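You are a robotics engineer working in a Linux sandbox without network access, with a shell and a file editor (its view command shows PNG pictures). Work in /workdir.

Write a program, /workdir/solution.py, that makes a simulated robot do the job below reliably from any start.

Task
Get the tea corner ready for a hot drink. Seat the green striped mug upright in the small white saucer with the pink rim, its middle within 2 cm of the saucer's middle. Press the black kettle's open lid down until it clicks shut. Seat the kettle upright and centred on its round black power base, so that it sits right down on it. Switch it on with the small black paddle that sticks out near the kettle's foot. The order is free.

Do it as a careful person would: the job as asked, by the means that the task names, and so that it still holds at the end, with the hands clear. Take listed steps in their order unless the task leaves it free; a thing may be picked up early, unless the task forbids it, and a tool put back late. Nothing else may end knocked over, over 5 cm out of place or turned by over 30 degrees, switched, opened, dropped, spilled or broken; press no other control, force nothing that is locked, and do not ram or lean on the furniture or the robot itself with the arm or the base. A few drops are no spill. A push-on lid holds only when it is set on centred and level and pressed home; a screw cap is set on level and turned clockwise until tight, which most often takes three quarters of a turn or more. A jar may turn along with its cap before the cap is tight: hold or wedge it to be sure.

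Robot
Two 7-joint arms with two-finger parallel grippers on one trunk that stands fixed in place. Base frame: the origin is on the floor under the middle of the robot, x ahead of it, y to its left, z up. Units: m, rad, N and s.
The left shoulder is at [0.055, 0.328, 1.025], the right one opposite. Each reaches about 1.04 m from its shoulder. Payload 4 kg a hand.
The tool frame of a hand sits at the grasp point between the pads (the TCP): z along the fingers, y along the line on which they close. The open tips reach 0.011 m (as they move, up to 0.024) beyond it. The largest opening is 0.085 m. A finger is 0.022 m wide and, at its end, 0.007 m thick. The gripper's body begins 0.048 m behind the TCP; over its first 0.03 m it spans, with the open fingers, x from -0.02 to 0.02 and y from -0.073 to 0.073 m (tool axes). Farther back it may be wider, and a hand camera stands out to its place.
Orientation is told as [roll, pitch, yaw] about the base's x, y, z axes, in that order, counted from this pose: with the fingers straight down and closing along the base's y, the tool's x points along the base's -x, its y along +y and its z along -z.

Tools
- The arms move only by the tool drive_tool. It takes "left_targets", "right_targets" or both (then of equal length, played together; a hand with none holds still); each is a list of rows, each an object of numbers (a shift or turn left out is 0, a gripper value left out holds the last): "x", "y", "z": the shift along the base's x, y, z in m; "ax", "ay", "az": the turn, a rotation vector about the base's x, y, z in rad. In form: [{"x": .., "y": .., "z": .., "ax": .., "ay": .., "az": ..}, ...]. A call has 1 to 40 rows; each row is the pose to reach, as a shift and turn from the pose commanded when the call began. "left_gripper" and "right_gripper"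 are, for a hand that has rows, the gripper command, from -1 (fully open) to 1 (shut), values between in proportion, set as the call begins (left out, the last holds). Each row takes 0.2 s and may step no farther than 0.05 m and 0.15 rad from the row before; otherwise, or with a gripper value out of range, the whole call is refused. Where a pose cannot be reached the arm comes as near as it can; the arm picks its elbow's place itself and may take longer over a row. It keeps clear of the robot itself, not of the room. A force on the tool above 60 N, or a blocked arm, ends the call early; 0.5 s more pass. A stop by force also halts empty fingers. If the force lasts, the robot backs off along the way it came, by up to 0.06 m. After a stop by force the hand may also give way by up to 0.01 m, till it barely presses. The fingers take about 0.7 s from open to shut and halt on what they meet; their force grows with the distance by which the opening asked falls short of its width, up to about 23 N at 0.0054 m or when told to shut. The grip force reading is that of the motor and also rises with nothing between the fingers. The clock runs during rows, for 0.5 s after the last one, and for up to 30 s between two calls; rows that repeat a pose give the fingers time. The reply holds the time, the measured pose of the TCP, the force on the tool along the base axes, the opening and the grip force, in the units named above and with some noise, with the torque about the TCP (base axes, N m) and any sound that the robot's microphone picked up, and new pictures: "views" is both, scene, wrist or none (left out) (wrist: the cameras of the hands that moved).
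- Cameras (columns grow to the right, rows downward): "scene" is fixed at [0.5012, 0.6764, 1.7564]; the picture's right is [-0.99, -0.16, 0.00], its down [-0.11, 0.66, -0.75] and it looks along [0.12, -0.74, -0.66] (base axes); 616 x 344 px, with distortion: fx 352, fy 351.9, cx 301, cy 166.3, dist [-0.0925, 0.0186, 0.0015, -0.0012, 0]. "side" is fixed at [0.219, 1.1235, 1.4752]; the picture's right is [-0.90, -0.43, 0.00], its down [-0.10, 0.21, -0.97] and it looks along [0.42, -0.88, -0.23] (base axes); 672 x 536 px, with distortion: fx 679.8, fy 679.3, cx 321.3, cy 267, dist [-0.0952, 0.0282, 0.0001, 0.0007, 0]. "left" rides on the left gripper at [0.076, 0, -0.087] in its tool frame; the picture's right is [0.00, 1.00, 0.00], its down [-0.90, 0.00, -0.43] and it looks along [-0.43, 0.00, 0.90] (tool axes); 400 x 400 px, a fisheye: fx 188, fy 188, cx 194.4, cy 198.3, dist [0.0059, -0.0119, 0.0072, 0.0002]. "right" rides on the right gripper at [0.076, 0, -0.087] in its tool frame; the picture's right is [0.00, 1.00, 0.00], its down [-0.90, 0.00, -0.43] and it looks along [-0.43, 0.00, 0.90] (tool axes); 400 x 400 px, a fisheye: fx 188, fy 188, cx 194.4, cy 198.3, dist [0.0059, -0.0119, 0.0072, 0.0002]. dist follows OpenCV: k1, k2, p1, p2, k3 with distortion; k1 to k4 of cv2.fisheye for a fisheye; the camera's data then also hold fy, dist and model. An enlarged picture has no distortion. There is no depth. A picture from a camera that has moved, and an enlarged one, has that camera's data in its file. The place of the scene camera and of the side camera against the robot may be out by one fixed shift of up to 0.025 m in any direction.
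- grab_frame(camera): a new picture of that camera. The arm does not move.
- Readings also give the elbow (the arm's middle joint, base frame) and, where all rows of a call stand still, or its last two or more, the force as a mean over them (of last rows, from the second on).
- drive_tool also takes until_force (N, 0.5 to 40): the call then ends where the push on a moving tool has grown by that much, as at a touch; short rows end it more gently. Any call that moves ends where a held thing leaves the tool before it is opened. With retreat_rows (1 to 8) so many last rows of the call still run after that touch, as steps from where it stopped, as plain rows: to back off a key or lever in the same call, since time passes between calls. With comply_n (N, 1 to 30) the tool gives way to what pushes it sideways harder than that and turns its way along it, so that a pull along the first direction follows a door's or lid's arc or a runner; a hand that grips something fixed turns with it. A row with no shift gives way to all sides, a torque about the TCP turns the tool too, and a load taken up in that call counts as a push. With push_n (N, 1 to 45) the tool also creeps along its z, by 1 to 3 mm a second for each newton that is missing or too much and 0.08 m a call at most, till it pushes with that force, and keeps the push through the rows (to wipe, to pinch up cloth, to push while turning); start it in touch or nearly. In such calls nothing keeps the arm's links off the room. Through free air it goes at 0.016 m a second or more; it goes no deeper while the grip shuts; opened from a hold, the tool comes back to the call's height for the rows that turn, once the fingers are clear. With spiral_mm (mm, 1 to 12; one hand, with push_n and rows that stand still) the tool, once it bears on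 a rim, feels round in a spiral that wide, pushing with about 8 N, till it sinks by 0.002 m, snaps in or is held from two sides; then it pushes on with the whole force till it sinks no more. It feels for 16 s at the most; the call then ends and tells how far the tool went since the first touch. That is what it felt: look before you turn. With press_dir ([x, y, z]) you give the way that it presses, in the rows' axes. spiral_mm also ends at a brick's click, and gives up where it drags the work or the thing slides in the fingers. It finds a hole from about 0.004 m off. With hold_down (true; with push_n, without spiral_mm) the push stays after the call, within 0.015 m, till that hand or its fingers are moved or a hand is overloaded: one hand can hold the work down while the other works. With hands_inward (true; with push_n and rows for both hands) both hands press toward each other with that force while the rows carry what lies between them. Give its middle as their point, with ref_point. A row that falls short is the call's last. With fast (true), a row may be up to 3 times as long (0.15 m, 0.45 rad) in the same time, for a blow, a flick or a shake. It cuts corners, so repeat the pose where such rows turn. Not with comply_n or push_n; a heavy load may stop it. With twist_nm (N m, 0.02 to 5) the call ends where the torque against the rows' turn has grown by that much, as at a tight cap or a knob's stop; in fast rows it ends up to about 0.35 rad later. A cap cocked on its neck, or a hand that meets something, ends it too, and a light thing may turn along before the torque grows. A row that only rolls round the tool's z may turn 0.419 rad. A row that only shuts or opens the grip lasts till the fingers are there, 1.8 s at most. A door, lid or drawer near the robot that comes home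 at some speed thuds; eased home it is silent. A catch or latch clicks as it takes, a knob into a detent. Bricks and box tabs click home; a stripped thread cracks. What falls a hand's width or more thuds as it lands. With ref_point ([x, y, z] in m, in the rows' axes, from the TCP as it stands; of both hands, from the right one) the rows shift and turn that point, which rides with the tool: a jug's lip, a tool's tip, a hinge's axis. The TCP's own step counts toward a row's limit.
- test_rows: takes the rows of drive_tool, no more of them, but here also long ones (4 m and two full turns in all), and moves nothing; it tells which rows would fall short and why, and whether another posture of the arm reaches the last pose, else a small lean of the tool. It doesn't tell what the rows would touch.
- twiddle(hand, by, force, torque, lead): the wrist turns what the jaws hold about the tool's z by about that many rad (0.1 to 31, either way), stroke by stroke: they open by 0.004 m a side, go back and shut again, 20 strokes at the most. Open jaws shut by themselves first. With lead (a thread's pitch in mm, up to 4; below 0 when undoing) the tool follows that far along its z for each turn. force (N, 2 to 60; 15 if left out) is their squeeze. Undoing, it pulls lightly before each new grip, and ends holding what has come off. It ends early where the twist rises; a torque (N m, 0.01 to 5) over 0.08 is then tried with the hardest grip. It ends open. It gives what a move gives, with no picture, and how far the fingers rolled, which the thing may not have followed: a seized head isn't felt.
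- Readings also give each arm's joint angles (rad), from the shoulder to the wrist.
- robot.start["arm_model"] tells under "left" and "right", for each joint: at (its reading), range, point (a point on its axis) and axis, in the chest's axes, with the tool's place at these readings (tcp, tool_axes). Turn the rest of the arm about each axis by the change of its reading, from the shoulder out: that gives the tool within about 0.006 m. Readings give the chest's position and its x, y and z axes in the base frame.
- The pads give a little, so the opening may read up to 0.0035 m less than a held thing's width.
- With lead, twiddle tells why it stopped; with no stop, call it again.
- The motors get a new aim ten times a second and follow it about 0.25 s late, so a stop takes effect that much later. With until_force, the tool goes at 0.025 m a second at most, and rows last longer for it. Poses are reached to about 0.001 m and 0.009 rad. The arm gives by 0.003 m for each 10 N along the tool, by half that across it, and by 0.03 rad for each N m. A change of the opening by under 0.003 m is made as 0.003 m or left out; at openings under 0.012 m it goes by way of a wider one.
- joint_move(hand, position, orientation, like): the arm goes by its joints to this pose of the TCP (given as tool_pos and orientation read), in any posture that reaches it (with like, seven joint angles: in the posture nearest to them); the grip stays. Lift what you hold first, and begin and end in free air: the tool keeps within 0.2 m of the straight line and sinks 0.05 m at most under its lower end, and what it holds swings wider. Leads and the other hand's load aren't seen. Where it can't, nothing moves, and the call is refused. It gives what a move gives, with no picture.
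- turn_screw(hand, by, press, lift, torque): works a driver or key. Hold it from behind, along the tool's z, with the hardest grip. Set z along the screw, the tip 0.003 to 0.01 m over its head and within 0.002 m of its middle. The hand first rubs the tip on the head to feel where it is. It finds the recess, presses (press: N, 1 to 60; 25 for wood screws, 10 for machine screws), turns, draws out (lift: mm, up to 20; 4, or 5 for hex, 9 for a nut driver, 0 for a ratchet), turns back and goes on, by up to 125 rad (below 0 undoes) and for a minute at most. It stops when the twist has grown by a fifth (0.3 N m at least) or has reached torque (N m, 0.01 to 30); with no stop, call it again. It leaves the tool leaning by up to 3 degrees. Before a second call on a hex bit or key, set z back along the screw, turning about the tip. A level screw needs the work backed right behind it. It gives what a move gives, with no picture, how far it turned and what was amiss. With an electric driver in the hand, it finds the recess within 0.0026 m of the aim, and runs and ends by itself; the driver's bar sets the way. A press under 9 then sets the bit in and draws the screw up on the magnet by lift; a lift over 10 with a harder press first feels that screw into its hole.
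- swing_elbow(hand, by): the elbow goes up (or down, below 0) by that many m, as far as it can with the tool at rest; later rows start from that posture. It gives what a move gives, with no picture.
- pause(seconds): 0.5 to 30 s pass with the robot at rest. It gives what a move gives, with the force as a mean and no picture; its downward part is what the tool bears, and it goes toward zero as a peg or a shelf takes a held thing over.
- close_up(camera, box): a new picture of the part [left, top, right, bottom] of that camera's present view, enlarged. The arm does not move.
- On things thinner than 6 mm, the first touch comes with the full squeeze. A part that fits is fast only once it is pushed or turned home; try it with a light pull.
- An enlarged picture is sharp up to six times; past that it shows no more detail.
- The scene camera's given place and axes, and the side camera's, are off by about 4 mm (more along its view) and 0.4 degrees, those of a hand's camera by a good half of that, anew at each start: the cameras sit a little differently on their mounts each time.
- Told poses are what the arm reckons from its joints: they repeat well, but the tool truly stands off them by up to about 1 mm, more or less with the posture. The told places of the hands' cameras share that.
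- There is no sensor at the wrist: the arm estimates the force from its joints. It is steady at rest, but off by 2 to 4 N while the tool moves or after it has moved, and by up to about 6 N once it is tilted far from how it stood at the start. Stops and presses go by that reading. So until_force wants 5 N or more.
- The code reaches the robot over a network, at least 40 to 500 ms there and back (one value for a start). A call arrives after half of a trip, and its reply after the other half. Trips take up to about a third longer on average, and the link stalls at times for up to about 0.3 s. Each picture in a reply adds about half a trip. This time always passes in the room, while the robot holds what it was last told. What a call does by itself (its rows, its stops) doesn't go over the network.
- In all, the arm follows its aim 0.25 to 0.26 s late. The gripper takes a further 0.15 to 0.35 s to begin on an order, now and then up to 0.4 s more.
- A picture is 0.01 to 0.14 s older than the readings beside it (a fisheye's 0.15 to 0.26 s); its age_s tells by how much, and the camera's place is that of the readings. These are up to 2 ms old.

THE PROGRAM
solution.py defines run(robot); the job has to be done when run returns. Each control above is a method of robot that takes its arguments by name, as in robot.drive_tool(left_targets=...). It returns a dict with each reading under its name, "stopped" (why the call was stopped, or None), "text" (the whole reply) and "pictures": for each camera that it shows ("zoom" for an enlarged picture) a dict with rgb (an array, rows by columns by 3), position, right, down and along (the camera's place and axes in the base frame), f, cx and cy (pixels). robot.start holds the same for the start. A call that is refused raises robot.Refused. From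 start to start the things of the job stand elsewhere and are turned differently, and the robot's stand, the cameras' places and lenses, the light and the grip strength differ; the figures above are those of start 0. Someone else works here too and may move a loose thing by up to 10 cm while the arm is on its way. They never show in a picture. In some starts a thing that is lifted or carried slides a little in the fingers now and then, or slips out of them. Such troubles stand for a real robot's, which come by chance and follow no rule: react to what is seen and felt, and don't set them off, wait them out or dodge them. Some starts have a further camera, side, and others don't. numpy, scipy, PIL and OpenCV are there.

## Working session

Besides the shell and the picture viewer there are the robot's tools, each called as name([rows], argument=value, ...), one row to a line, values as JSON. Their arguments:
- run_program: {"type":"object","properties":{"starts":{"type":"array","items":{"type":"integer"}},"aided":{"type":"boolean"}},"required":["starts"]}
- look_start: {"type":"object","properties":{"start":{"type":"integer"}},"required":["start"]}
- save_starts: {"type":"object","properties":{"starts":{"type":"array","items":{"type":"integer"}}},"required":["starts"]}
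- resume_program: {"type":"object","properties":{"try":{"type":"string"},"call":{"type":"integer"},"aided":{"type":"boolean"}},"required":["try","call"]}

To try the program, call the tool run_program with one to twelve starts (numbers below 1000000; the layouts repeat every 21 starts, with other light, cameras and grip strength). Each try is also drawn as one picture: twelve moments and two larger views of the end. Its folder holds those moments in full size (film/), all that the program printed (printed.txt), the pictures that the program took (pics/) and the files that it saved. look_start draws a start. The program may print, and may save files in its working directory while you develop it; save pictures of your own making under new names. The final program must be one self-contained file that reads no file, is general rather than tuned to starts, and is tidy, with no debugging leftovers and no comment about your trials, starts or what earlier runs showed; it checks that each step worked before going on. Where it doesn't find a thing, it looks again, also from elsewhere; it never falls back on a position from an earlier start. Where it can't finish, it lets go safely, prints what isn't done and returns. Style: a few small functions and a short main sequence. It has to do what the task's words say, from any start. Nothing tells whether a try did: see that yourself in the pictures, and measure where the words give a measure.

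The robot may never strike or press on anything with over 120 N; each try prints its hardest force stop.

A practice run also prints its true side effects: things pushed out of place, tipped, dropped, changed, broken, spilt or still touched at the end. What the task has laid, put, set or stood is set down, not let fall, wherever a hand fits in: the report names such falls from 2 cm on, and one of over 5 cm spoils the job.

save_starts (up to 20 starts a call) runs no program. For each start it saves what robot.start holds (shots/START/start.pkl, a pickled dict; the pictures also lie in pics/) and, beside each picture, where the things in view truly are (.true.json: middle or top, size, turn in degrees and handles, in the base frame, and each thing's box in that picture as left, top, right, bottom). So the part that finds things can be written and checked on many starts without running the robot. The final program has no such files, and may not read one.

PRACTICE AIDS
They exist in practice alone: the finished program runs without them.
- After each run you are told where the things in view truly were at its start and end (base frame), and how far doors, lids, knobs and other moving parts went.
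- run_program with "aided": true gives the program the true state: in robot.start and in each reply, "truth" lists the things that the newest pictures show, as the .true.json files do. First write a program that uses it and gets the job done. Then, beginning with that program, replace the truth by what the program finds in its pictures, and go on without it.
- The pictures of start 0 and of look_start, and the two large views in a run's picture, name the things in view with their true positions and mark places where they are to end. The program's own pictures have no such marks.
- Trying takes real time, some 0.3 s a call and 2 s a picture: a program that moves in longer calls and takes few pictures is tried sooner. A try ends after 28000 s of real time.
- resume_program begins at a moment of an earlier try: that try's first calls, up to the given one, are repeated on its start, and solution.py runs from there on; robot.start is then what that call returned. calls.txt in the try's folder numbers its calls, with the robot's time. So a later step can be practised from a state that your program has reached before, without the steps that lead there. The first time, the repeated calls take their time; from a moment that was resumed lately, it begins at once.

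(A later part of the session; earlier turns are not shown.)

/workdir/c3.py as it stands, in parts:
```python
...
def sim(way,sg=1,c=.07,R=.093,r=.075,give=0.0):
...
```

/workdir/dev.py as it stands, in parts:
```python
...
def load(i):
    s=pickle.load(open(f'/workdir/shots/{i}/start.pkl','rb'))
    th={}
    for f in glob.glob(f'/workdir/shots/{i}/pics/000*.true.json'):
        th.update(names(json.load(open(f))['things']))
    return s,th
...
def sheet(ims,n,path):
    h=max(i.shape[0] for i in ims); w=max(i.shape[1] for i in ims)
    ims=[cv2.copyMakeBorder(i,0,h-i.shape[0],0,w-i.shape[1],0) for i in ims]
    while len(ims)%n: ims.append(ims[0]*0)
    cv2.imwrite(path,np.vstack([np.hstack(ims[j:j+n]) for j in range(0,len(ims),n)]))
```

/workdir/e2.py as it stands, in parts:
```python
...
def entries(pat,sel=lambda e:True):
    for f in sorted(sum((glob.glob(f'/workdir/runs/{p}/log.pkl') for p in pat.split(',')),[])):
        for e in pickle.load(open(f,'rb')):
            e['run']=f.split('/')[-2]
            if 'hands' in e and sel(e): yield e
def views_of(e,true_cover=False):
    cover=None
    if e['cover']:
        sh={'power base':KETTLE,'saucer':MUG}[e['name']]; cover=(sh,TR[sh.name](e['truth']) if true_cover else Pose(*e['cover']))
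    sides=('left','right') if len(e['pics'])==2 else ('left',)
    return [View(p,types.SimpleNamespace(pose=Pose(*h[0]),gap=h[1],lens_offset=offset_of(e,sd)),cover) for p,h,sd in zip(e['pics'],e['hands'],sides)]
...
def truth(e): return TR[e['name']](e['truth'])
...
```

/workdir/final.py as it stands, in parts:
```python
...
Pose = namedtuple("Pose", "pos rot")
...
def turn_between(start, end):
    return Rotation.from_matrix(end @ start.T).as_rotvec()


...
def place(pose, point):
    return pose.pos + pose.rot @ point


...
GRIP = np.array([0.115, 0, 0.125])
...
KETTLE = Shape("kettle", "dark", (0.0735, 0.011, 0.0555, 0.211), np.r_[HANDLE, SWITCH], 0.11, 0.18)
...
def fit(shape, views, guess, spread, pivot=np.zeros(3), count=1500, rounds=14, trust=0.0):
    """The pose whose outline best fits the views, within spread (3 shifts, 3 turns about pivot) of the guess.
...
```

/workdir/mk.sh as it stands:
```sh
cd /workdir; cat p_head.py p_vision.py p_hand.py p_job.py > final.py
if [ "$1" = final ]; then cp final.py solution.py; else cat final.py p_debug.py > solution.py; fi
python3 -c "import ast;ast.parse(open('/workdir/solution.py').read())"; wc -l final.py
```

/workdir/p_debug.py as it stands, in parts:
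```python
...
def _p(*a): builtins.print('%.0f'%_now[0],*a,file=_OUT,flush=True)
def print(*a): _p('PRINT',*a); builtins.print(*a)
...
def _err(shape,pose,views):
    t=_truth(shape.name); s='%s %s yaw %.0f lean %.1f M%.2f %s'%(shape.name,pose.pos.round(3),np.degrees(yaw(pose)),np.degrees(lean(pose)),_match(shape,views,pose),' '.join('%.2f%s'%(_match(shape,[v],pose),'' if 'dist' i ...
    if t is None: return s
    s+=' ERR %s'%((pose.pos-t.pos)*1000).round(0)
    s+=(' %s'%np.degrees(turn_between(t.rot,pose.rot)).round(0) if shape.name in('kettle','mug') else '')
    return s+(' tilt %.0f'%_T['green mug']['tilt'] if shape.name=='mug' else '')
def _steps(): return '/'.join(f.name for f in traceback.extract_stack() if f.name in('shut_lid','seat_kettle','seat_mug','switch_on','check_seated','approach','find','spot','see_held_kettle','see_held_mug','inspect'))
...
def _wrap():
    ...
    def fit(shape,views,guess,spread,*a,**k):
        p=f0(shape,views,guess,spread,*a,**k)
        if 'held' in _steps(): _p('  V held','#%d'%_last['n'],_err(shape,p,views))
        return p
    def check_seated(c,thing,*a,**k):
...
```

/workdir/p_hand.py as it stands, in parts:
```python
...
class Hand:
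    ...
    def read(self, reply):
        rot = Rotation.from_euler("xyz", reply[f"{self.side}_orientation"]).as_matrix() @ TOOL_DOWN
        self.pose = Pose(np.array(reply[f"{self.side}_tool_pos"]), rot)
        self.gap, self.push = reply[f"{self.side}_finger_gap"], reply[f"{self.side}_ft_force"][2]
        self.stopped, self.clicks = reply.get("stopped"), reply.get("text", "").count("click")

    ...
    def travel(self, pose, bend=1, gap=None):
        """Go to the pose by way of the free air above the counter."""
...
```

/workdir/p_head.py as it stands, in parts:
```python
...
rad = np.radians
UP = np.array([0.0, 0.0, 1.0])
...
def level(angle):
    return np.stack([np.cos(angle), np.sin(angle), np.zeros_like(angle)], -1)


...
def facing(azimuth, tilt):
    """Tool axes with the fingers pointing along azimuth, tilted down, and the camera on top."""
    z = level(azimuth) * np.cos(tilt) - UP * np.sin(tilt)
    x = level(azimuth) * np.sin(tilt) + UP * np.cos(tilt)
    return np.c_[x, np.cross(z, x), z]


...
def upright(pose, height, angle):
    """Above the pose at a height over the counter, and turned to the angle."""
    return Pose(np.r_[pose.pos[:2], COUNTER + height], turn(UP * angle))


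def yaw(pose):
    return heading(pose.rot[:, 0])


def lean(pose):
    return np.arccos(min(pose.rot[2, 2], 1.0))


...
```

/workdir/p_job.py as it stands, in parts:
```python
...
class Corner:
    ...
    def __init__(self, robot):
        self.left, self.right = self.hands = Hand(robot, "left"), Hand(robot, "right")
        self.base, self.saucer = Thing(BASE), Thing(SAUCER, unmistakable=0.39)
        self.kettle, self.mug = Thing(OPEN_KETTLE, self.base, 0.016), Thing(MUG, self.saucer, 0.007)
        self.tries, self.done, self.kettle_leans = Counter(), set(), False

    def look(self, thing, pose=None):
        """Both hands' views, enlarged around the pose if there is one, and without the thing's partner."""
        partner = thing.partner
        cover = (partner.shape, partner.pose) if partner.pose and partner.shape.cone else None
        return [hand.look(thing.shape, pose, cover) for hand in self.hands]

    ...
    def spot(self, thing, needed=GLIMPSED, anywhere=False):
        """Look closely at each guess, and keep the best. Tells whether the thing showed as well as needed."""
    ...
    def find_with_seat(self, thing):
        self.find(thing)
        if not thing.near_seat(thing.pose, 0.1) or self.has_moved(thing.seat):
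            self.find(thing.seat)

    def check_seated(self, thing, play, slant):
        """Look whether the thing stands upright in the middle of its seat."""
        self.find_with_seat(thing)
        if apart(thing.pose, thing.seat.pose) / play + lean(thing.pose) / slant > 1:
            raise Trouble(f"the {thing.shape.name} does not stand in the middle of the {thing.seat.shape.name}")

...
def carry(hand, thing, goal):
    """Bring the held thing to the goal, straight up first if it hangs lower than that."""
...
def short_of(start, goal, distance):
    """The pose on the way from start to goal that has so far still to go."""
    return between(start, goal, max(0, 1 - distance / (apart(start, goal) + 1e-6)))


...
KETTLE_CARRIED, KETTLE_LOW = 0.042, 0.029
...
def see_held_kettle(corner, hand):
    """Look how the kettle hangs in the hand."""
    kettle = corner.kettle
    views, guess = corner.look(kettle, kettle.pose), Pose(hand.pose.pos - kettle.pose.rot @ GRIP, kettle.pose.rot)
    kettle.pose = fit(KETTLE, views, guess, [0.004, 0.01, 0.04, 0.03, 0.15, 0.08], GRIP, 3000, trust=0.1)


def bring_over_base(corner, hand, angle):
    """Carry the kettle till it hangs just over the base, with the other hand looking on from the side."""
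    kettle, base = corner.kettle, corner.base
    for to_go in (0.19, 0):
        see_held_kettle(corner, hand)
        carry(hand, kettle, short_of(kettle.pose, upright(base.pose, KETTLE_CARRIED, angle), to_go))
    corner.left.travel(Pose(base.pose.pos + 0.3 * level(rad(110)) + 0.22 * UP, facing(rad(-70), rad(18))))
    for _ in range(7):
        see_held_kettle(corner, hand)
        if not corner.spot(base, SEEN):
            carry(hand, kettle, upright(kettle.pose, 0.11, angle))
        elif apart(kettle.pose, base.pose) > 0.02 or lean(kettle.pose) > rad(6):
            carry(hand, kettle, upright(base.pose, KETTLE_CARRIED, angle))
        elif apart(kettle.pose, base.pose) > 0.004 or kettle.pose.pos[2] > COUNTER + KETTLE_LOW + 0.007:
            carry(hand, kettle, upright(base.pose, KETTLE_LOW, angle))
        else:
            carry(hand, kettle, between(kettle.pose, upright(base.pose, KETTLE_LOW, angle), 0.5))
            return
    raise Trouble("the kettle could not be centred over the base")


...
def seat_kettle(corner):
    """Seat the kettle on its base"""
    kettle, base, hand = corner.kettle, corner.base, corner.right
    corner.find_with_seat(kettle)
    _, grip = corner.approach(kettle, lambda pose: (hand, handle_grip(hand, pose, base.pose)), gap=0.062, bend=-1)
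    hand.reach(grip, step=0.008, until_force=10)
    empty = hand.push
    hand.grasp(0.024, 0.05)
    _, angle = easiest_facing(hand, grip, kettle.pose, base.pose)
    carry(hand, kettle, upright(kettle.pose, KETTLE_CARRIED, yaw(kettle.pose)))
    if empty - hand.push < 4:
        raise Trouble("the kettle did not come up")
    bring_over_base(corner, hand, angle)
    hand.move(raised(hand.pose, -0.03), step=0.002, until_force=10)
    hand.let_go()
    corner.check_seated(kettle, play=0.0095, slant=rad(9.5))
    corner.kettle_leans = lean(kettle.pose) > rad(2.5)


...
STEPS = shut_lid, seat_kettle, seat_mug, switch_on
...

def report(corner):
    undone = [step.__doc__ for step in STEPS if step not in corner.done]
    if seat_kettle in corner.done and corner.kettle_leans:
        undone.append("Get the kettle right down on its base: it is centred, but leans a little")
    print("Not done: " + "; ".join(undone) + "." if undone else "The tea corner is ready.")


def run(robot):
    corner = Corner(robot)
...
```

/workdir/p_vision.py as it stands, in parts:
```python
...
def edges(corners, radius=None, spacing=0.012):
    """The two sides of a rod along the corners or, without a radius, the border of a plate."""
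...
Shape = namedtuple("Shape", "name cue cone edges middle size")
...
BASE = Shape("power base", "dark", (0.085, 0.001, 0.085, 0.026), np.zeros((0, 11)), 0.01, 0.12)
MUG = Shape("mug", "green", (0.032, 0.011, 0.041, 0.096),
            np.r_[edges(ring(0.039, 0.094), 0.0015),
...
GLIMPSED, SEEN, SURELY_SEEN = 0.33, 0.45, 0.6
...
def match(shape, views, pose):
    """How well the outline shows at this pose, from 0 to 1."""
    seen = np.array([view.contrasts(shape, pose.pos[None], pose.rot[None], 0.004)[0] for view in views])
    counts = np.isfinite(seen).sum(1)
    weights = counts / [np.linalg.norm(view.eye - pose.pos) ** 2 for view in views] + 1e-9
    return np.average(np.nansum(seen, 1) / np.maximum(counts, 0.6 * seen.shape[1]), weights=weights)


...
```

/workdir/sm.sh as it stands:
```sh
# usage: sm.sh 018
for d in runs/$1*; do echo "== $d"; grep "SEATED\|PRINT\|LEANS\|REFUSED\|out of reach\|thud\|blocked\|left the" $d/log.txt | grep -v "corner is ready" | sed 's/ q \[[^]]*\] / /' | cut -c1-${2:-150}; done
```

```bash
cd /workdir && grep -H "SEATED kettle" runs/01[789]*/log.txt runs/02*/log.txt | sed 's/runs\///; s/\/log.txt//' | awk '{print}' | cut -c1-120; python3 - <<'EOF'
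from e2 import *
data=pickle.load(open('c4.pkl','rb'))
ims=[]
for e in data:
    if e['run'] in('018_start52','024_start37','019_start51'):
        for p in e['pics']: ims.append(cv2.resize(p['rgb'][:260,60:400,::-1],None,fx=2,fy=2,interpolation=cv2.INTER_CUBIC))
sheet(ims,2,'v/a.png')
EOF
```

```text
017_start44:149   SEATED kettle off 20.6 lean 4.2 TRUE off 18.9 z 20.1 lean 3.3
017_start44:513   SEATED kettle off 4.0 lean 0.0 TRUE off 4.0 z 16.0 lean 0.0
017_start47:111   SEATED kettle off 4.1 lean 0.0 TRUE off 1.0 z 16.0 lean 0.0
017_start48:136   SEATED kettle off 2.9 lean 0.0 TRUE off 2.6 z 16.0 lean 0.0
017_start52:136   SEATED kettle off 4.7 lean 0.0 TRUE off 5.5 z 16.0 lean 0.0
017_start52:349   SEATED kettle off 2.4 lean 0.0 TRUE off 3.3 z 16.0 lean 0.0
017_start53:153   SEATED kettle off 1.6 lean 0.0 TRUE off 2.6 z 16.0 lean 0.0
017_start56:134   SEATED kettle off 2.0 lean 0.0 TRUE off 1.5 z 16.0 lean 0.0
018_start44:138   SEATED kettle off 3.1 lean 0.0 TRUE off 2.8 z 16.0 lean 0.0
018_start46:136   SEATED kettle off 0.3 lean 0.0 TRUE off 5.1 z 16.0 lean 0.0
018_start47:126   SEATED kettle off 3.9 lean 0.0 TRUE off 2.8 z 16.0 lean 0.0
018_start50:134   SEATED kettle off 2.6 lean 0.0 TRUE off 2.9 z 16.0 lean 0.0
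018_start52:136   SEATED kettle off 8.6 lean 3.5 TRUE off 8.7 z 20.4 lean 3.7
018_start52:222   SEATED kettle off 1.3 lean 0.0 TRUE off 0.4 z 16.0 lean 0.0
018_start53:160   SEATED kettle off 1.2 lean 0.0 TRUE off 2.6 z 16.0 lean 0.0
019_start21:146   SEATED kettle off 1.1 lean 0.0 TRUE off 1.6 z 16.0 lean 0.0
019_start26:136   SEATED kettle off 2.2 lean 0.0 TRUE off 2.0 z 16.0 lean 0.0
019_start38:158   SEATED kettle off 3.0 lean 0.0 TRUE off 3.7 z 16.0 lean 0.0
019_start43:146   SEATED kettle off 1.1 lean 0.0 TRUE off 1.3 z 16.0 lean 0.0
019_start45:139   SEATED kettle off 0.6 lean 0.0 TRUE off 0.8 z 16.0 lean 0.0
019_start49:120   SEATED kettle off 1.4 lean 0.0 TRUE off 1.5 z 16.0 lean 0.0
019_start51:154   SEATED kettle off 1.3 lean 0.0 TRUE off 1.9 z 16.0 lean 0.0
019_start54:122   SEATED kettle off 1.4 lean 0.0 TRUE off 2.1 z 16.0 lean 0.0
019_start55:139   SEATED kettle off 1.3 lean 0.0 TRUE off 2.1 z 16.0 lean 0.0
019_start57:126   SEATED kettle off 3.8 lean 0.0 TRUE off 1.5 z 16.0 lean 0.0
019_start58:136   SEATED kettle off 3.4 lean 5.0 TRUE off 2.5 z 20.5 lean 3.9
019_start60:132   SEATED kettle off 6.2 lean 0.0 TRUE off 2.3 z 16.0 lean 0.0
022_start100:162   SEATED kettle off 5.3 lean 4.4 TRUE off 5.9 z 20.4 lean 4.0
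022_start100:273   SEATED kettle off 0.8 lean 4.4 TRUE off 0.3 z 20.6 lean 3.8
022_start108:146   SEATED kettle off 2.5 lean 0.0 TRUE off 1.6 z 16.0 lean 0.0
022_start29:136   SEATED kettle off 3.7 lean 0.0 TRUE off 3.4 z 16.0 lean 0.0
022_start43:146   SEATED kettle off 2.5 lean 0.0 TRUE off 1.0 z 16.0 lean 0.0
022_start51:152   SEATED kettle off 1.0 lean 0.0 TRUE off 0.6 z 16.0 lean 0.0
023_start16:144   SEATED kettle off 3.2 lean 0.0 TRUE off 4.5 z 16.0 lean 0.0
023_start58:151   SEATED kettle off 5.4 lean 0.0 TRUE off 5.5 z 16.0 lean 0.0
024_start37:163   SEATED kettle off 10.5 lean 0.0 TRUE off 5.1 z 17.0 lean 0.0
024_start58:140   SEATED kettle off 8.3 lean 0.0 TRUE off 10.6 z 17.8 lean 1.7
```

View /workdir/v/a.png

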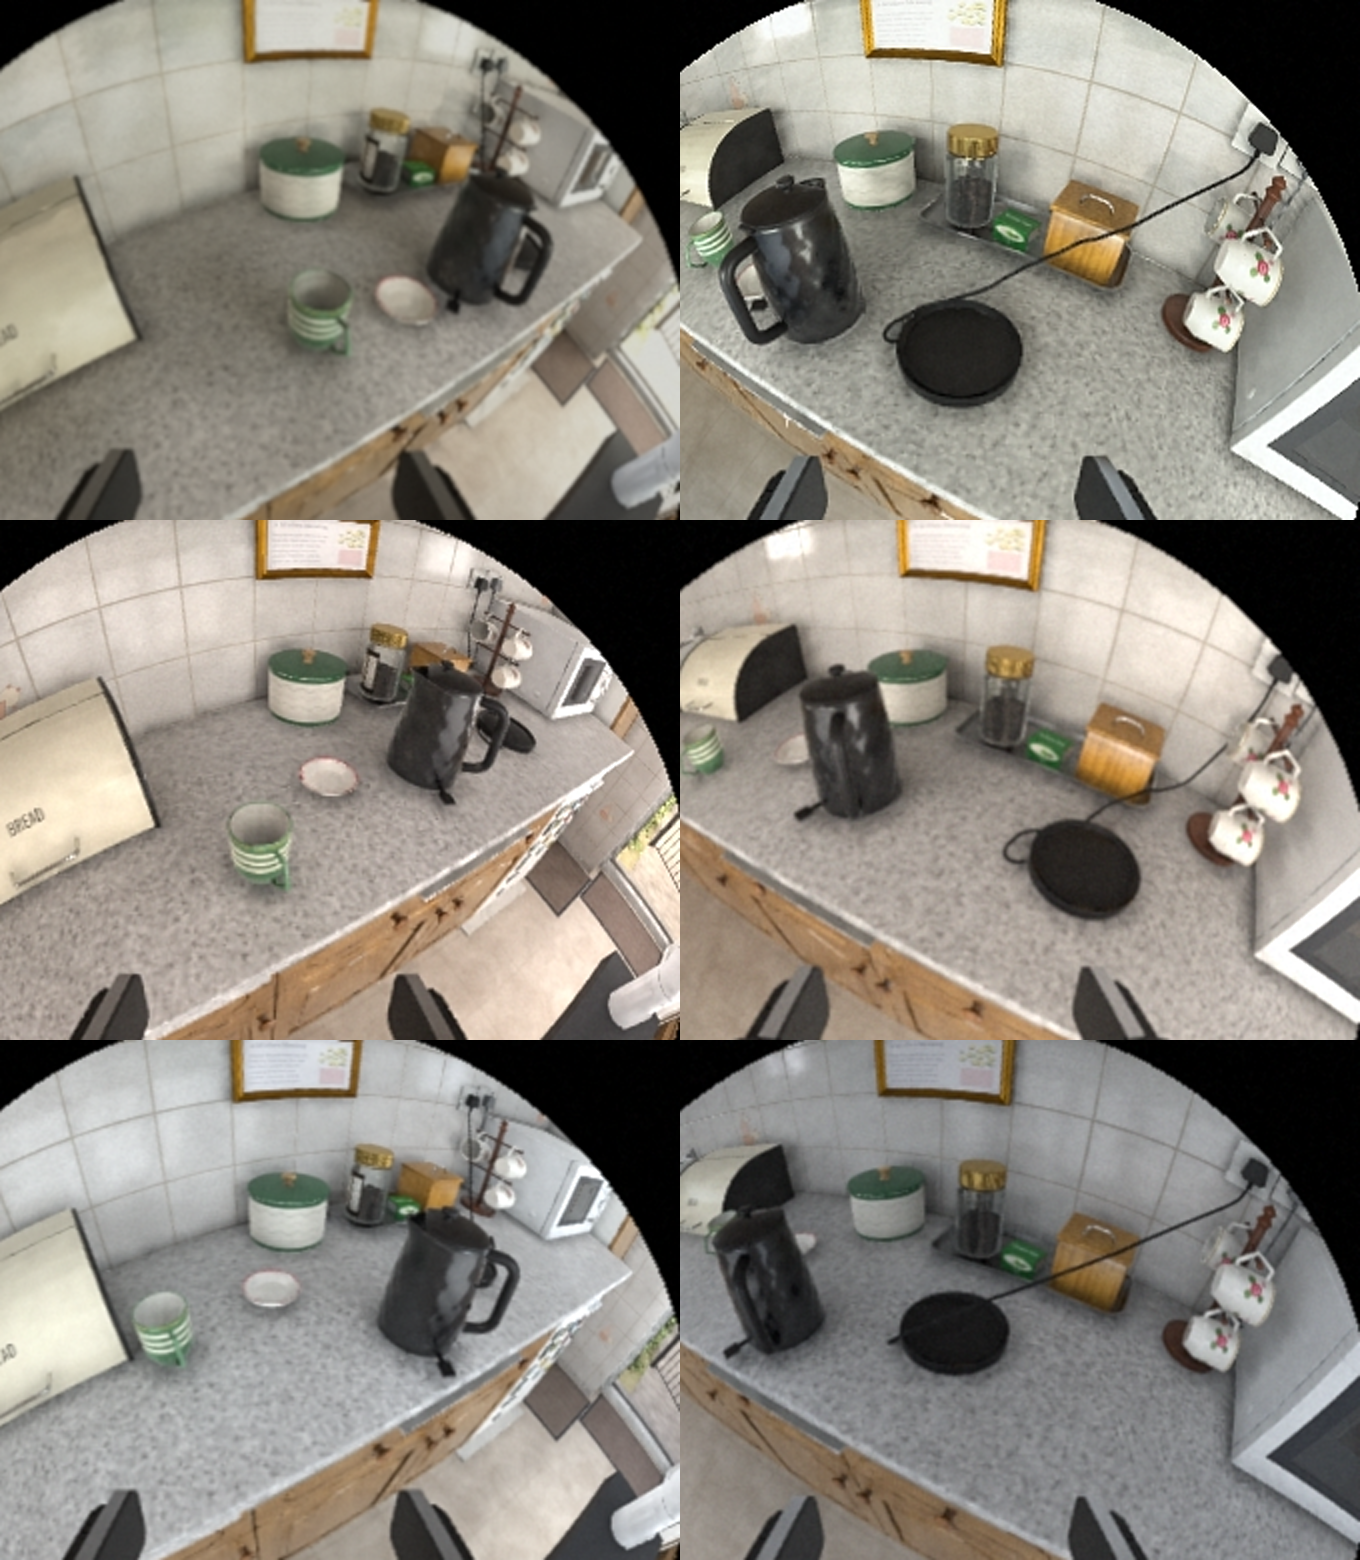

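```bash
cd /workdir && cat > c6.py <<'EOF'
from e2 import *
roll=float(sys.argv[1]); sy=float(sys.argv[2])
rows=[];big=[]
for e in entries('018*,019*,022*,023*,024*',lambda e:'see_held_kettle' in e['tag'] and e['hands'][0][0][0][1]<.3):
    vs=views_of(e); k=Pose(*e['at']); t=truth(e); hp=Pose(*e['hands'][1][0])
    guess=Pose(hp.pos-k.rot@GRIP,k.rot)
    p=fit(KETTLE,vs,guess,[0.004,sy,0.04,roll,0.15,0.08],GRIP,3000,trust=0.1)
    d=(p.pos-t.pos)*1000; r=np.degrees(turn_between(t.rot,p.rot)); tr=np.degrees(turn_between(k.rot,t.rot))@k.rot
    rows.append([e['run']>='023',np.hypot(*d[:2]),abs(d[2])])
    if np.hypot(*d[:2])>7: big.append('%s #%d %s %s true turn %s true shift %s'%(e['run'],e['n'],d.round(0),r.round(0),tr.round(1),((place(t,GRIP)-hp.pos)@k.rot*1000).round(0)))
a=np.array(rows)
for g in (0,1):
    b=a[a[:,0]==g]; print(roll,sy,'cord' if g else 'plain',len(b),'xy mean %.1f p90 %.1f max %.1f  z mean %.1f max %.1f'%(b[:,1].mean(),np.percentile(b[:,1],90),b[:,1].max(),b[:,2].mean(),b[:,2].max()))
print('\n'.join(big))
EOF
(python3 c6.py 0.03 0.01 > v/o1.txt & python3 c6.py 0.07 0.01 > v/o2.txt; wait); cat v/o1.txt; echo; cat v/o2.txt
```

```text
0.03 0.01 plain 57 xy mean 3.3 p90 5.4 max 7.4  z mean 1.6 max 4.1
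0.03 0.01 cord 28 xy mean 5.2 p90 11.9 max 15.9  z mean 2.0 max 5.1
022_start108 #65 [-2.  7. -2.] [1. 2. 1.] true turn [ 0.3  1.3 -0.8] true shift [ 1. -0. -1.]
024_start37 #76 [ 2. 16.  5.] [ 5. -1.  3.] true turn [ 3.3 -1.2 -6.7] true shift [ 1.  1. -0.]
024_start37 #81 [ 4. 12.  4.] [ 4. -2.  3.] true turn [ 2.6 -4.5 -3.7] true shift [ 1. -0. -0.]
024_start37 #86 [ 4. 12.  4.] [ 4. -1.  2.] true turn [ 2.4 -3.2 -3. ] true shift [ 1.  0. -1.]
024_start58 #76 [-5.  9.  1.] [2. 2. 2.] true turn [ 3.8 -0.3 -6.5] true shift [1. 4. 0.]
024_start58 #81 [-7.  9.  3.] [2. 2. 2.] true turn [ 3.4  0.  -4.7] true shift [0. 5. 1.]
024_start58 #86 [-2. 10.  3.] [4. 1. 0.] true turn [ 3.7 -1.3 -2.8] true shift [1. 4. 0.]

0.07 0.01 plain 57 xy mean 3.7 p90 6.4 max 9.7  z mean 1.5 max 4.1
0.07 0.01 cord 28 xy mean 4.3 p90 7.7 max 10.5  z mean 1.8 max 3.7
019_start43 #61 [2. 7. 2.] [ 2. -1.  1.] true turn [ 0.6 -0.3 -0.9] true shift [-0. -1.  1.]
019_start45 #62 [ 3.  7. -2.] [ 2. -0. -1.] true turn [0.9 0.8 0.7] true shift [ 1.  0. -6.]
019_start45 #67 [ 5.  8. -0.] [ 2. -1.  1.] true turn [ 1.3 -0.1  0.2] true shift [ 1.  0. -5.]
022_start108 #65 [-1.  7. -2.] [2. 1. 1.] true turn [ 0.3  1.3 -0.8] true shift [ 1. -0. -1.]
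024_start37 #76 [4. 7. 2.] [ 2. -2.  2.] true turn [ 3.3 -1.2 -6.7] true shift [ 1.  1. -0.]
024_start37 #81 [5. 9. 4.] [ 3. -2.  3.] true turn [ 2.6 -4.5 -3.7] true shift [ 1. -0. -0.]
024_start37 #86 [5. 6. 3.] [ 2. -2.  2.] true turn [ 2.4 -3.2 -3. ] true shift [ 1.  0. -1.]
024_start58 #76 [-3.  9.  2.] [ 0. -0.  4.] true turn [ 3.8 -0.3 -6.5] true shift [1. 4. 0.]
```

```bash
cd /workdir && for d in runs/023* runs/024*; do echo $d; grep "BASE\| r d carry\| r d seat_kettle" $d/log.txt | tail -n +5 | sed "s/'name': 'kettle base', //; s/'size': [^]]*\],//; s/ q .*//" ; done; cat c3.py
```

```text
runs/023_start16
114 BASE {'top': [0.776, -0.26, 0.962],  'yaw': 12.0}
116 #64 r d carry [ 0.617 -0.425  1.121] F [  4.  -2. -14.] gap 0.0359
116 BASE {'top': [0.776, -0.26, 0.962],  'yaw': 12.0}
119 #69 r d carry [ 0.641 -0.398  1.12 ] F [  4.  -3. -14.] gap 0.0359
119 BASE {'top': [0.776, -0.26, 0.962],  'yaw': 12.0}
122 #74 r d carry [ 0.663 -0.376  1.119] F [  3.  -6. -12.] gap 0.0359
122 BASE {'top': [0.776, -0.26, 0.962],  'yaw': 12.0}
125 #79 r d carry [ 0.681 -0.358  1.122] F [  4.  -4. -15.] gap 0.0359
125 BASE {'top': [0.79, -0.256, 0.962],  'yaw': 0.0}
128 #84 r d carry [ 0.711 -0.337  1.12 ] F [  3.  -5. -15.] gap 0.0359
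131 #89 r d carry [ 0.726 -0.335  1.119] F [  3.  -2. -14.] gap 0.0359
133 #94 r d carry [ 0.73  -0.333  1.119] F [  4.  -4. -12.] gap 0.0359
136 #99 r d carry [ 0.73  -0.333  1.118] F [  4.  -4. -14.] gap 0.0359
139 #100 r d seat_kettle [ 0.73  -0.335  1.106] F [ 3. -7. -9.] gap 0.0359
runs/023_start58
117 BASE {'top': [0.776, -0.26, 0.962],  'yaw': 12.0}
120 #67 r d carry [ 0.61  -0.427  1.098] F [  1.  -0. -12.] gap 0.0403
120 BASE {'top': [0.776, -0.26, 0.962],  'yaw': 12.0}
124 #72 r d carry [ 0.639 -0.4    1.099] F [  1.   0. -13.] gap 0.0403
124 BASE {'top': [0.776, -0.26, 0.962],  'yaw': 12.0}
127 #77 r d carry [ 0.66  -0.379  1.098] F [  1.  -1. -11.] gap 0.0403
127 BASE {'top': [0.777, -0.26, 0.962],  'yaw': 11.0}
130 #82 r d carry [ 0.68  -0.362  1.099] F [  0.  -2. -12.] gap 0.0403
130 BASE {'top': [0.79, -0.257, 0.962],  'yaw': 1.0}
133 #87 r d carry [ 0.711 -0.344  1.098] F [ -1.  -1. -12.] gap 0.0403
137 #92 r d carry [ 0.724 -0.338  1.096] F [  0.  -1. -12.] gap 0.0403
140 #97 r d carry [ 0.727 -0.335  1.096] F [ -0.  -1. -12.] gap 0.0403
143 #102 r d carry [ 0.728 -0.335  1.095] F [  0.  -2. -12.] gap 0.0403
146 #103 r d seat_kettle [ 0.727 -0.336  1.084] F [ 1. -2. -7.] gap 0.0403
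runs/024_start37
126 BASE {'top': [0.776, -0.26, 0.962],  'yaw': 12.0}
131 #64 r d carry [ 0.678 -0.446  1.101] F [  2.   1. -11.] gap 0.0399
131 BASE {'top': [0.776, -0.26, 0.962],  'yaw': 12.0}
137 #69 r d carry [ 0.745 -0.388  1.103] F [ -1.  -1. -12.] gap 0.0403
137 BASE {'top': [0.796, -0.262, 0.962],  'yaw': 1.0}
141 #74 r d carry [ 0.722 -0.346  1.102] F [  1.  -2. -10.] gap 0.0403
141 BASE {'top': [0.802, -0.261, 0.962],  'yaw': -4.0}
146 #79 r d carry [ 0.729 -0.345  1.105] F [  0.  -3. -11.] gap 0.0403
150 #84 r d carry [ 0.728 -0.345  1.103] F [  1.  -1. -10.] gap 0.0403
154 #89 r d carry [ 0.728 -0.345  1.102] F [  2.  -1. -12.] gap 0.0403
158 #90 r d seat_kettle [ 0.728 -0.348  1.087] F [ 1.  1. -8.] gap 0.0384
runs/024_start58
112 BASE {'top': [0.776, -0.26, 0.962],  'yaw': 12.0}
116 #64 r d carry [ 0.676 -0.45   1.1  ] F [  1.  -0. -12.] gap 0.0403
116 BASE {'top': [0.776, -0.26, 0.962],  'yaw': 12.0}
120 #69 r d carry [ 0.739 -0.391  1.097] F [ -1.  -1. -11.] gap 0.0403
120 BASE {'top': [0.795, -0.262, 0.962],  'yaw': 0.0}
123 #74 r d carry [ 0.719 -0.35   1.1  ] F [  1.  -2. -13.] gap 0.0403
123 BASE {'top': [0.8, -0.261, 0.962],  'yaw': -3.0}
126 #79 r d carry [ 0.722 -0.349  1.096] F [  1.  -2. -12.] gap 0.0403
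129 #84 r d carry [ 0.724 -0.348  1.096] F [  1.  -1. -11.] gap 0.0403
132 #89 r d carry [ 0.723 -0.348  1.097] F [  0.  -1. -11.] gap 0.0403
135 #90 r d seat_kettle [ 0.724 -0.351  1.086] F [  0.  -0. -10.] gap 0.0395
import numpy as np
rad=np.radians
lv=lambda a:np.array([np.cos(a),np.sin(a)])
B0=np.array([.776,-.26]); PL=np.array([1.09,-.607]); 
def cord(P,K,r,sg):
    # cord from P to PL passing on side sg of K
    d=PL-P; n=sg*np.array([-d[1],d[0]])/np.linalg.norm(d)
    if (K-P)@n< -r or (K-P)@d<-r: return np.linalg.norm(d),d/np.linalg.norm(d)
    a=max(np.linalg.norm(P-K),r+1e-6); b=np.linalg.norm(PL-K)
    ha=np.arctan2(*(P-K)[::-1])-sg*np.arccos(r/a); hb=np.arctan2(*(PL-K)[::-1])+sg*np.arccos(r/b)
    arc=(sg*(ha-hb)+np.pi/2)%(2*np.pi)-np.pi/2
    if arc<0: return np.linalg.norm(d),d/np.linalg.norm(d)
    return np.sqrt(a*a-r*r)+np.sqrt(b*b-r*r)+r*arc, lv(ha-sg*np.pi/2)
def sim(way,sg=1,c=.07,R=.093,r=.075,give=0.0):
    B=B0.copy(); th=0; P=lambda:B+R*lv(rad(137)+th); L0=np.linalg.norm(PL-P())+give
    u=lv(rad(-47)); n=sg*lv(rad(43))
    K=B+way[0][0]*u+way[0][1]*n; slack=0
    for w in list(way[1:])+[(0,0)]*6:
        G=B+w[0]*u+w[1]*n; K0=K
        for s in np.linspace(0,1,60):
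            K=K0+s*(G-K0)
            for _ in range(500):
                L,f=cord(P(),K,r,sg)
                if L<=L0: slack=max(slack,(L0-L) if th else 0); break
                p=P()-B; B=B+f*5e-5; th+=(p[0]*f[1]-p[1]*f[0])/c**2*5e-5
    return 'shift %s |%.1f| turn %.1f slack %.1f'%(((B-B0)*100).round(1),100*np.linalg.norm(B-B0),np.degrees(th),100*slack)
for c in(.06,.07,.08): print(c,sim([(0,-.12)],c=c))
for c in (.07,):
  for way in ([(.06,-.12)],[(.12,-.12)],[(.05,-.12),(.05,0)],[(.08,-.12),(.08,0)],[(.08,-.12),(.08,-.02)],[(.12,-.12),(.12,0)],[(.03,-.12),(.03,0)],[(.05,-.12),(.05,-.015)]):
    print(way,sim(way,c=c))
print('wall side',sim([(0,-.12)],sg=-1))
```

```bash
cd /workdir && cat >> c3.py <<'EOF'
for way in ([(.03,-.1),(.03,-.015)],[(.04,-.1),(.04,-.02)],[(.04,-.1),(.04,-.03)],[(.05,-.09),(.05,-.03)],[(.06,-.09),(.06,0)],[(.02,-.1),(.02,-.0)]):
    print(way,sim(way,c=.07))
EOF
python3 c3.py
```

```text
0.06 shift [ 2.4 -0.7] |2.5| turn -20.1 slack 0.0
0.07 shift [ 2.9 -0.7] |2.9| turn -18.6 slack 0.0
0.08 shift [ 3.3 -0.6] |3.4| turn -17.2 slack 0.0
[(0.06, -0.12)] shift [ 2.9 -0.8] |3.0| turn -17.8 slack 0.0
[(0.12, -0.12)] shift [ 2.9 -0.8] |3.0| turn -17.3 slack 0.0
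[(0.05, -0.12), (0.05, 0)] shift [ 2.9 -1.2] |3.2| turn -14.8 slack 0.0
[(0.08, -0.12), (0.08, 0)] shift [ 3.  -1.3] |3.3| turn -13.8 slack 0.0
[(0.08, -0.12), (0.08, -0.02)] shift [ 3.  -1.2] |3.2| turn -14.7 slack 0.0
[(0.12, -0.12), (0.12, 0)] shift [ 3.  -1.5] |3.3| turn -12.8 slack 0.0
[(0.03, -0.12), (0.03, 0)] shift [ 2.9 -1.1] |3.1| turn -15.8 slack 0.0
[(0.05, -0.12), (0.05, -0.015)] shift [ 2.9 -1.1] |3.1| turn -15.2 slack 0.0
wall side shift [ 0.5 -1.9] |2.0| turn 12.8 slack 0.0
[(0.03, -0.1), (0.03, -0.015)] shift [ 2.9 -1. ] |3.1| turn -16.0 slack 0.0
[(0.04, -0.1), (0.04, -0.02)] shift [ 2.9 -1.1] |3.1| turn -15.7 slack 0.0
[(0.04, -0.1), (0.04, -0.03)] shift [ 2.9 -1. ] |3.1| turn -16.0 slack 0.0
[(0.05, -0.09), (0.05, -0.03)] shift [ 2.9 -1.1] |3.1| turn -15.8 slack 0.0
[(0.06, -0.09), (0.06, 0)] shift [ 2.9 -1.3] |3.2| turn -14.4 slack 0.0
[(0.02, -0.1), (0.02, -0.0)] shift [ 2.9 -1. ] |3.1| turn -16.4 slack 0.0
```

```bash
cd /workdir && python3 - <<'EOF'
import re
def sub(f,a,b):
    s=open(f).read(); assert s.count(a)==1,(f,a,s.count(a)); open(f,'w').write(s.replace(a,b))
import glob
def where(a): 
    fs=[f for f in ('p_head.py','p_vision.py','p_hand.py','p_job.py') if a in open(f).read()]; assert len(fs)==1,(a,fs); return fs[0]
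def rep(a,b): sub(where(a),a,b)
rep('''MUG = Shape("mug", "green", (0.032''','''TAUT_CORD = Shape("cord", "dark", None, edges([[0.09, 0, 0.107], [0.46, 0, 0.28]], 0.003), 0.065, 0.4)
MUG = Shape("mug", "green", (0.032''')
rep('''        self.tries, self.done, self.kettle_leans = Counter(), set(), False
''','''        self.tries, self.done, self.detour = Counter(), set(), []
''')
rep('''def bring_over_base(corner, hand, angle):
    """Carry the kettle till it hangs just over the base, with the other hand looking on from the side."""
    kettle, base = corner.kettle, corner.base
    for to_go in (0.19, 0):
        see_held_kettle(corner, hand)
        carry(hand, kettle, short_of(kettle.pose, upright(base.pose, KETTLE_CARRIED, angle), to_go))
    corner.left.travel(Pose(base.pose.pos + 0.3 * level(rad(110)) + 0.22 * UP, facing(rad(-70), rad(18))))
''','''def detour_for_cord(corner):
    """If the cord rises taut over the base: places beside the base by which the kettle's foot nudges it off."""
    views = [hand.look(TAUT_CORD, None, None) for hand in corner.hands]
    cord = fit(TAUT_CORD, views, upright(corner.base.pose, 0, 0), [0.04, 0.04, 0.02, 0, 0.1, np.pi / 2],
               TAUT_CORD.middle * UP, 20000)
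    if match(TAUT_CORD, views, cord) < SEEN:
        return []
    to_socket, to_robot = level(yaw(cord)), level(yaw(cord) + np.sign(yaw(cord)) * np.pi / 2)
    return [along * to_socket + across * to_robot
            for along, across in ((0.03, 0.11), (0.03, 0.06), (0.03, 0.02), (0.005, 0), (0, 0))]


def bring_over_base(corner, hand, angle):
    """Carry the kettle till it hangs just over the base, with the other hand looking on from the side."""
    def beside_base(offset, height):
        return upright(Pose(base.pose.pos + offset, base.pose.rot), height, angle)

    kettle, base = corner.kettle, corner.base
    entry = beside_base(corner.detour[0] if corner.detour else 0, KETTLE_CARRIED)
    for to_go in (0.19, 0):
        see_held_kettle(corner, hand)
        carry(hand, kettle, short_of(kettle.pose, entry, to_go))
    corner.left.travel(Pose(base.pose.pos + 0.3 * level(rad(110)) + 0.22 * UP, facing(rad(-70), rad(18))))
    for offset in corner.detour:
        see_held_kettle(corner, hand)
        corner.spot(base, SEEN)
        carry(hand, kettle, beside_base(offset, KETTLE_LOW + 0.002))
''')
rep('''    corner.find_with_seat(kettle)
    _, grip''','''    corner.find_with_seat(kettle)
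    corner.detour = corner.detour or detour_for_cord(corner)
    _, grip''')
rep('''    corner.check_seated(kettle, play=0.0095, slant=rad(9.5))
    corner.kettle_leans = lean(kettle.pose) > rad(2.5)
''','''    corner.check_seated(kettle, play=0.0095, slant=rad(4))
''')
rep('''def report(corner):
    undone = [step.__doc__ for step in STEPS if step not in corner.done]
    if seat_kettle in corner.done and corner.kettle_leans:
        undone.append("Get the kettle right down on its base: it is centred, but leans a little")
    print("Not done: " + "; ".join(undone) + "." if undone else "The tea corner is ready.")


''','')
rep('''    report(corner)''','''    undone = [step.__doc__ for step in STEPS if step not in corner.done]
    print("Not done: " + "; ".join(undone) + "." if undone else "The tea corner is ready.")''')
sub('p_debug.py','''        if 'held' in _steps(): _p('  V held','#%d'%_last['n'],_err(shape,p,views))
''','''        if 'held' in _steps(): _p('  V held','#%d'%_last['n'],_err(shape,p,views),'BASE',{k:v for k,v in _T.get('kettle base_top',{}).items() if k in('top','yaw')} if shape is KETTLE else '')
        if shape is TAUT_CORD: _p('  V CORD',_err(shape,p,views))
''')
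EOF
sh mk.sh
```

```text
793 final.py
```

run_program(starts=[16,37,58,52], aided=true)

```text
start 16: the program ran to its end; ended at 253 s after 193 calls; force stops 0; side effects: none; picture: runs/025_start16/film.png
truly, at the start (base frame, m): green mug middle [0.794, 0.398, 0.993], turned 180.0 degrees; rose saucer middle [0.857, 0.19, 0.955], turned 30.0 degrees; kettle lid middle [0.624, -0.019, 1.209], turned to 81.9 degrees (shut 0.0, open 82.0); kettle middle [0.641, -0.004, 1.047], turned -139.0 degrees; kettle base top [0.776, -0.26, 0.962], turned 12.0 degrees; kettle switch middle [0.562, 0.051, 0.967], turned to -0.0 degrees (shut 0.0, open 14.0); kettle base middle [0.776, -0.26, 0.956], turned 82.0 degrees
truly, at the end (base frame, m): green mug middle [0.842, 0.201, 1.0], turned 144.0 degrees; rose saucer middle [0.857, 0.19, 0.955], turned 31.0 degrees; kettle lid middle [0.804, -0.264, 1.17], turned to -0.0 degrees (shut 0.0, open 82.0); kettle middle [0.786, -0.282, 1.063], turned -132.0 degrees; kettle switch middle [0.702, -0.238, 0.974], turned to 14.0 degrees (shut 0.0, open 14.0)
truly, parts that move: kettle lid turns from 0 (shut) to 82 (open) degrees: 81.9 at the start, -0 to 81.9 on the way, -0 at the end; kettle switch turns from 0 (shut) to 14 (open) degrees: -0 at the start, -0 to 14 on the way, 14 at the end; pull-out table slides from 0 (shut) to 340 (open) mm: 0 at the start, 0 to 0 on the way, 0 at the end; odds drawer slides from 0 (shut) to 350 (open) mm: 0 at the start, 0 to 0 on the way, 0 at the end; egg cup drawer slides from 0 (shut) to 350 (open) mm: 0 at the start, 0 to 0 on the way, 0 at the end; tea box lid turns from 0 (shut) to 92 (open) degrees: -0 at the start, -0 to -0 on the way, -0 at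 the end; bread bin lid turns from 0 (shut) to 78 (open) degrees: -0 at the start, -0 to -0 on the way, -0 at the end; cutlery drawer slides from 0 (shut) to 350 (open) mm: 0 at the start, 0 to 0 on the way, 0 at the end
The tea corner is ready.

start 37: the program ran to its end; ended at 312 s after 192 calls; force stops 0; side effects: none; picture: runs/025_start37/film.png
truly, at the start (base frame, m): green mug middle [0.794, 0.398, 0.993], turned 180.0 degrees; rose saucer middle [0.857, 0.19, 0.955], turned 30.0 degrees; kettle lid middle [0.624, -0.019, 1.209], turned to 81.9 degrees (shut 0.0, open 82.0); kettle middle [0.641, -0.004, 1.047], turned -139.0 degrees; kettle base top [0.776, -0.26, 0.962], turned 12.0 degrees; kettle switch middle [0.562, 0.051, 0.967], turned to -0.0 degrees (shut 0.0, open 14.0); kettle base middle [0.776, -0.26, 0.956], turned 82.0 degrees
truly, at the end (base frame, m): green mug middle [0.842, 0.201, 1.0], turned 145.0 degrees; rose saucer middle [0.857, 0.19, 0.955], turned 31.0 degrees; kettle lid middle [0.805, -0.261, 1.17], turned to -0.0 degrees (shut 0.0, open 82.0); kettle middle [0.787, -0.279, 1.063], turned -133.0 degrees; kettle switch middle [0.704, -0.234, 0.974], turned to 14.0 degrees (shut 0.0, open 14.0)
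truly, parts that move: kettle lid turns from 0 (shut) to 82 (open) degrees: 81.9 at the start, -0 to 81.9 on the way, -0 at the end; kettle switch turns from 0 (shut) to 14 (open) degrees: -0 at the start, -0 to 14 on the way, 14 at the end; pull-out table slides from 0 (shut) to 340 (open) mm: 0 at the start, 0 to 0 on the way, 0 at the end; odds drawer slides from 0 (shut) to 350 (open) mm: 0 at the start, 0 to 0 on the way, 0 at the end; egg cup drawer slides from 0 (shut) to 350 (open) mm: 0 at the start, 0 to 0 on the way, 0 at the end; tea box lid turns from 0 (shut) to 92 (open) degrees: -0 at the start, -0 to -0 on the way, -0 at the end; bread bin lid turns from 0 (shut) to 78 (open) degrees: -0 at the start, -0 to -0 on the way, -0 at the end; cutlery drawer slides from 0 (shut) to 350 (open) mm: 0 at the start, 0 to 0 on the way, 0 at the end
The tea corner is ready.

start 58: the program ran to its end; ended at 257 s after 180 calls; force stops 0; side effects: none; picture: runs/025_start58/film.png
truly, at the start (base frame, m): green mug middle [0.794, 0.398, 0.993], turned 180.0 degrees; rose saucer middle [0.857, 0.19, 0.955], turned 30.0 degrees; kettle lid middle [0.624, -0.019, 1.209], turned to 81.9 degrees (shut 0.0, open 82.0); kettle middle [0.641, -0.004, 1.047], turned -139.0 degrees; kettle base top [0.776, -0.26, 0.962], turned 12.0 degrees; kettle switch middle [0.562, 0.051, 0.967], turned to -0.0 degrees (shut 0.0, open 14.0); kettle base middle [0.776, -0.26, 0.956], turned 82.0 degrees
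truly, at the end (base frame, m): green mug middle [0.842, 0.201, 1.0], turned 145.0 degrees; rose saucer middle [0.857, 0.19, 0.955], turned 31.0 degrees; kettle lid middle [0.804, -0.266, 1.17], turned to -0.0 degrees (shut 0.0, open 82.0); kettle middle [0.787, -0.284, 1.063], turned -132.0 degrees; kettle base top [0.805, -0.257, 0.962], turned -9.0 degrees; kettle switch middle [0.702, -0.241, 0.974], turned to 14.0 degrees (shut 0.0, open 14.0)
truly, parts that move: kettle lid turns from 0 (shut) to 82 (open) degrees: 81.9 at the start, -0 to 81.9 on the way, -0 at the end; kettle switch turns from 0 (shut) to 14 (open) degrees: -0 at the start, -0 to 14 on the way, 14 at the end; pull-out table slides from 0 (shut) to 340 (open) mm: 0 at the start, 0 to 0 on the way, 0 at the end; strip lamp switch turns from 0 (shut) to 18 (open) degrees: 0 at the start, 0 to 0 on the way, 0 at the end; odds drawer slides from 0 (shut) to 350 (open) mm: 0 at the start, 0 to 0 on the way, 0 at the end; egg cup drawer slides from 0 (shut) to 350 (open) mm: 0 at the start, 0 to 0 on the way, 0 at the end; tea box lid turns from 0 (shut) to 92 (open) degrees: -0 at the start, -0 to -0 on the way, -0 at the end; bread bin lid turns from 0 (shut) to 78 (open) degrees: -0 at the start, -0 to -0 on the way, -0 at the end
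The tea corner is ready.

start 52: the program ran to its end; ended at 258 s after 175 calls; force stops 0; side effects: none; picture: runs/025_start52/film.png
truly, at the start (base frame, m): green mug middle [0.639, 0.234, 0.993], turned 180.0 degrees; rose saucer middle [0.64, 0.066, 0.955], turned 13.0 degrees; kettle lid middle [0.589, -0.089, 1.209], turned to 81.9 degrees (shut 0.0, open 82.0); kettle middle [0.611, -0.088, 1.047], turned 179.0 degrees; kettle base top [0.672, -0.322, 0.962], turned -10.0 degrees; kettle switch middle [0.588, 0.005, 0.967], turned to -0.0 degrees (shut 0.0, open 14.0); kettle base middle [0.672, -0.322, 0.956], turned 60.0 degrees
truly, at the end (base frame, m): green mug middle [0.628, 0.081, 1.0], turned 128.0 degrees; rose saucer middle [0.64, 0.067, 0.955], turned 13.0 degrees; kettle lid middle [0.667, -0.326, 1.17], turned to -0.0 degrees (shut 0.0, open 82.0); kettle middle [0.644, -0.316, 1.063], turned 157.0 degrees; kettle base top [0.672, -0.322, 0.962], turned -10.0 degrees; kettle switch middle [0.658, -0.222, 0.974], turned to 14.0 degrees (shut 0.0, open 14.0); kettle base middle [0.672, -0.322, 0.956], turned 60.0 degrees
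truly, parts that move: kettle lid turns from 0 (shut) to 82 (open) degrees: 81.9 at the start, -0 to 81.9 on the way, -0 at the end; kettle switch turns from 0 (shut) to 14 (open) degrees: -0 at the start, -0 to 14 on the way, 14 at the end; pull-out table slides from 0 (shut) to 340 (open) mm: 0 at the start, 0 to 0 on the way, 0 at the end; egg cup drawer slides from 0 (shut) to 350 (open) mm: 0 at the start, 0 to 0 on the way, 0 at the end; odds drawer slides from 0 (shut) to 350 (open) mm: 0 at the start, 0 to 0 on the way, 0 at the end; tea box lid turns from 0 (shut) to 92 (open) degrees: -0 at the start, -0 to -0 on the way, -0 at the end
The tea corner is ready.
```

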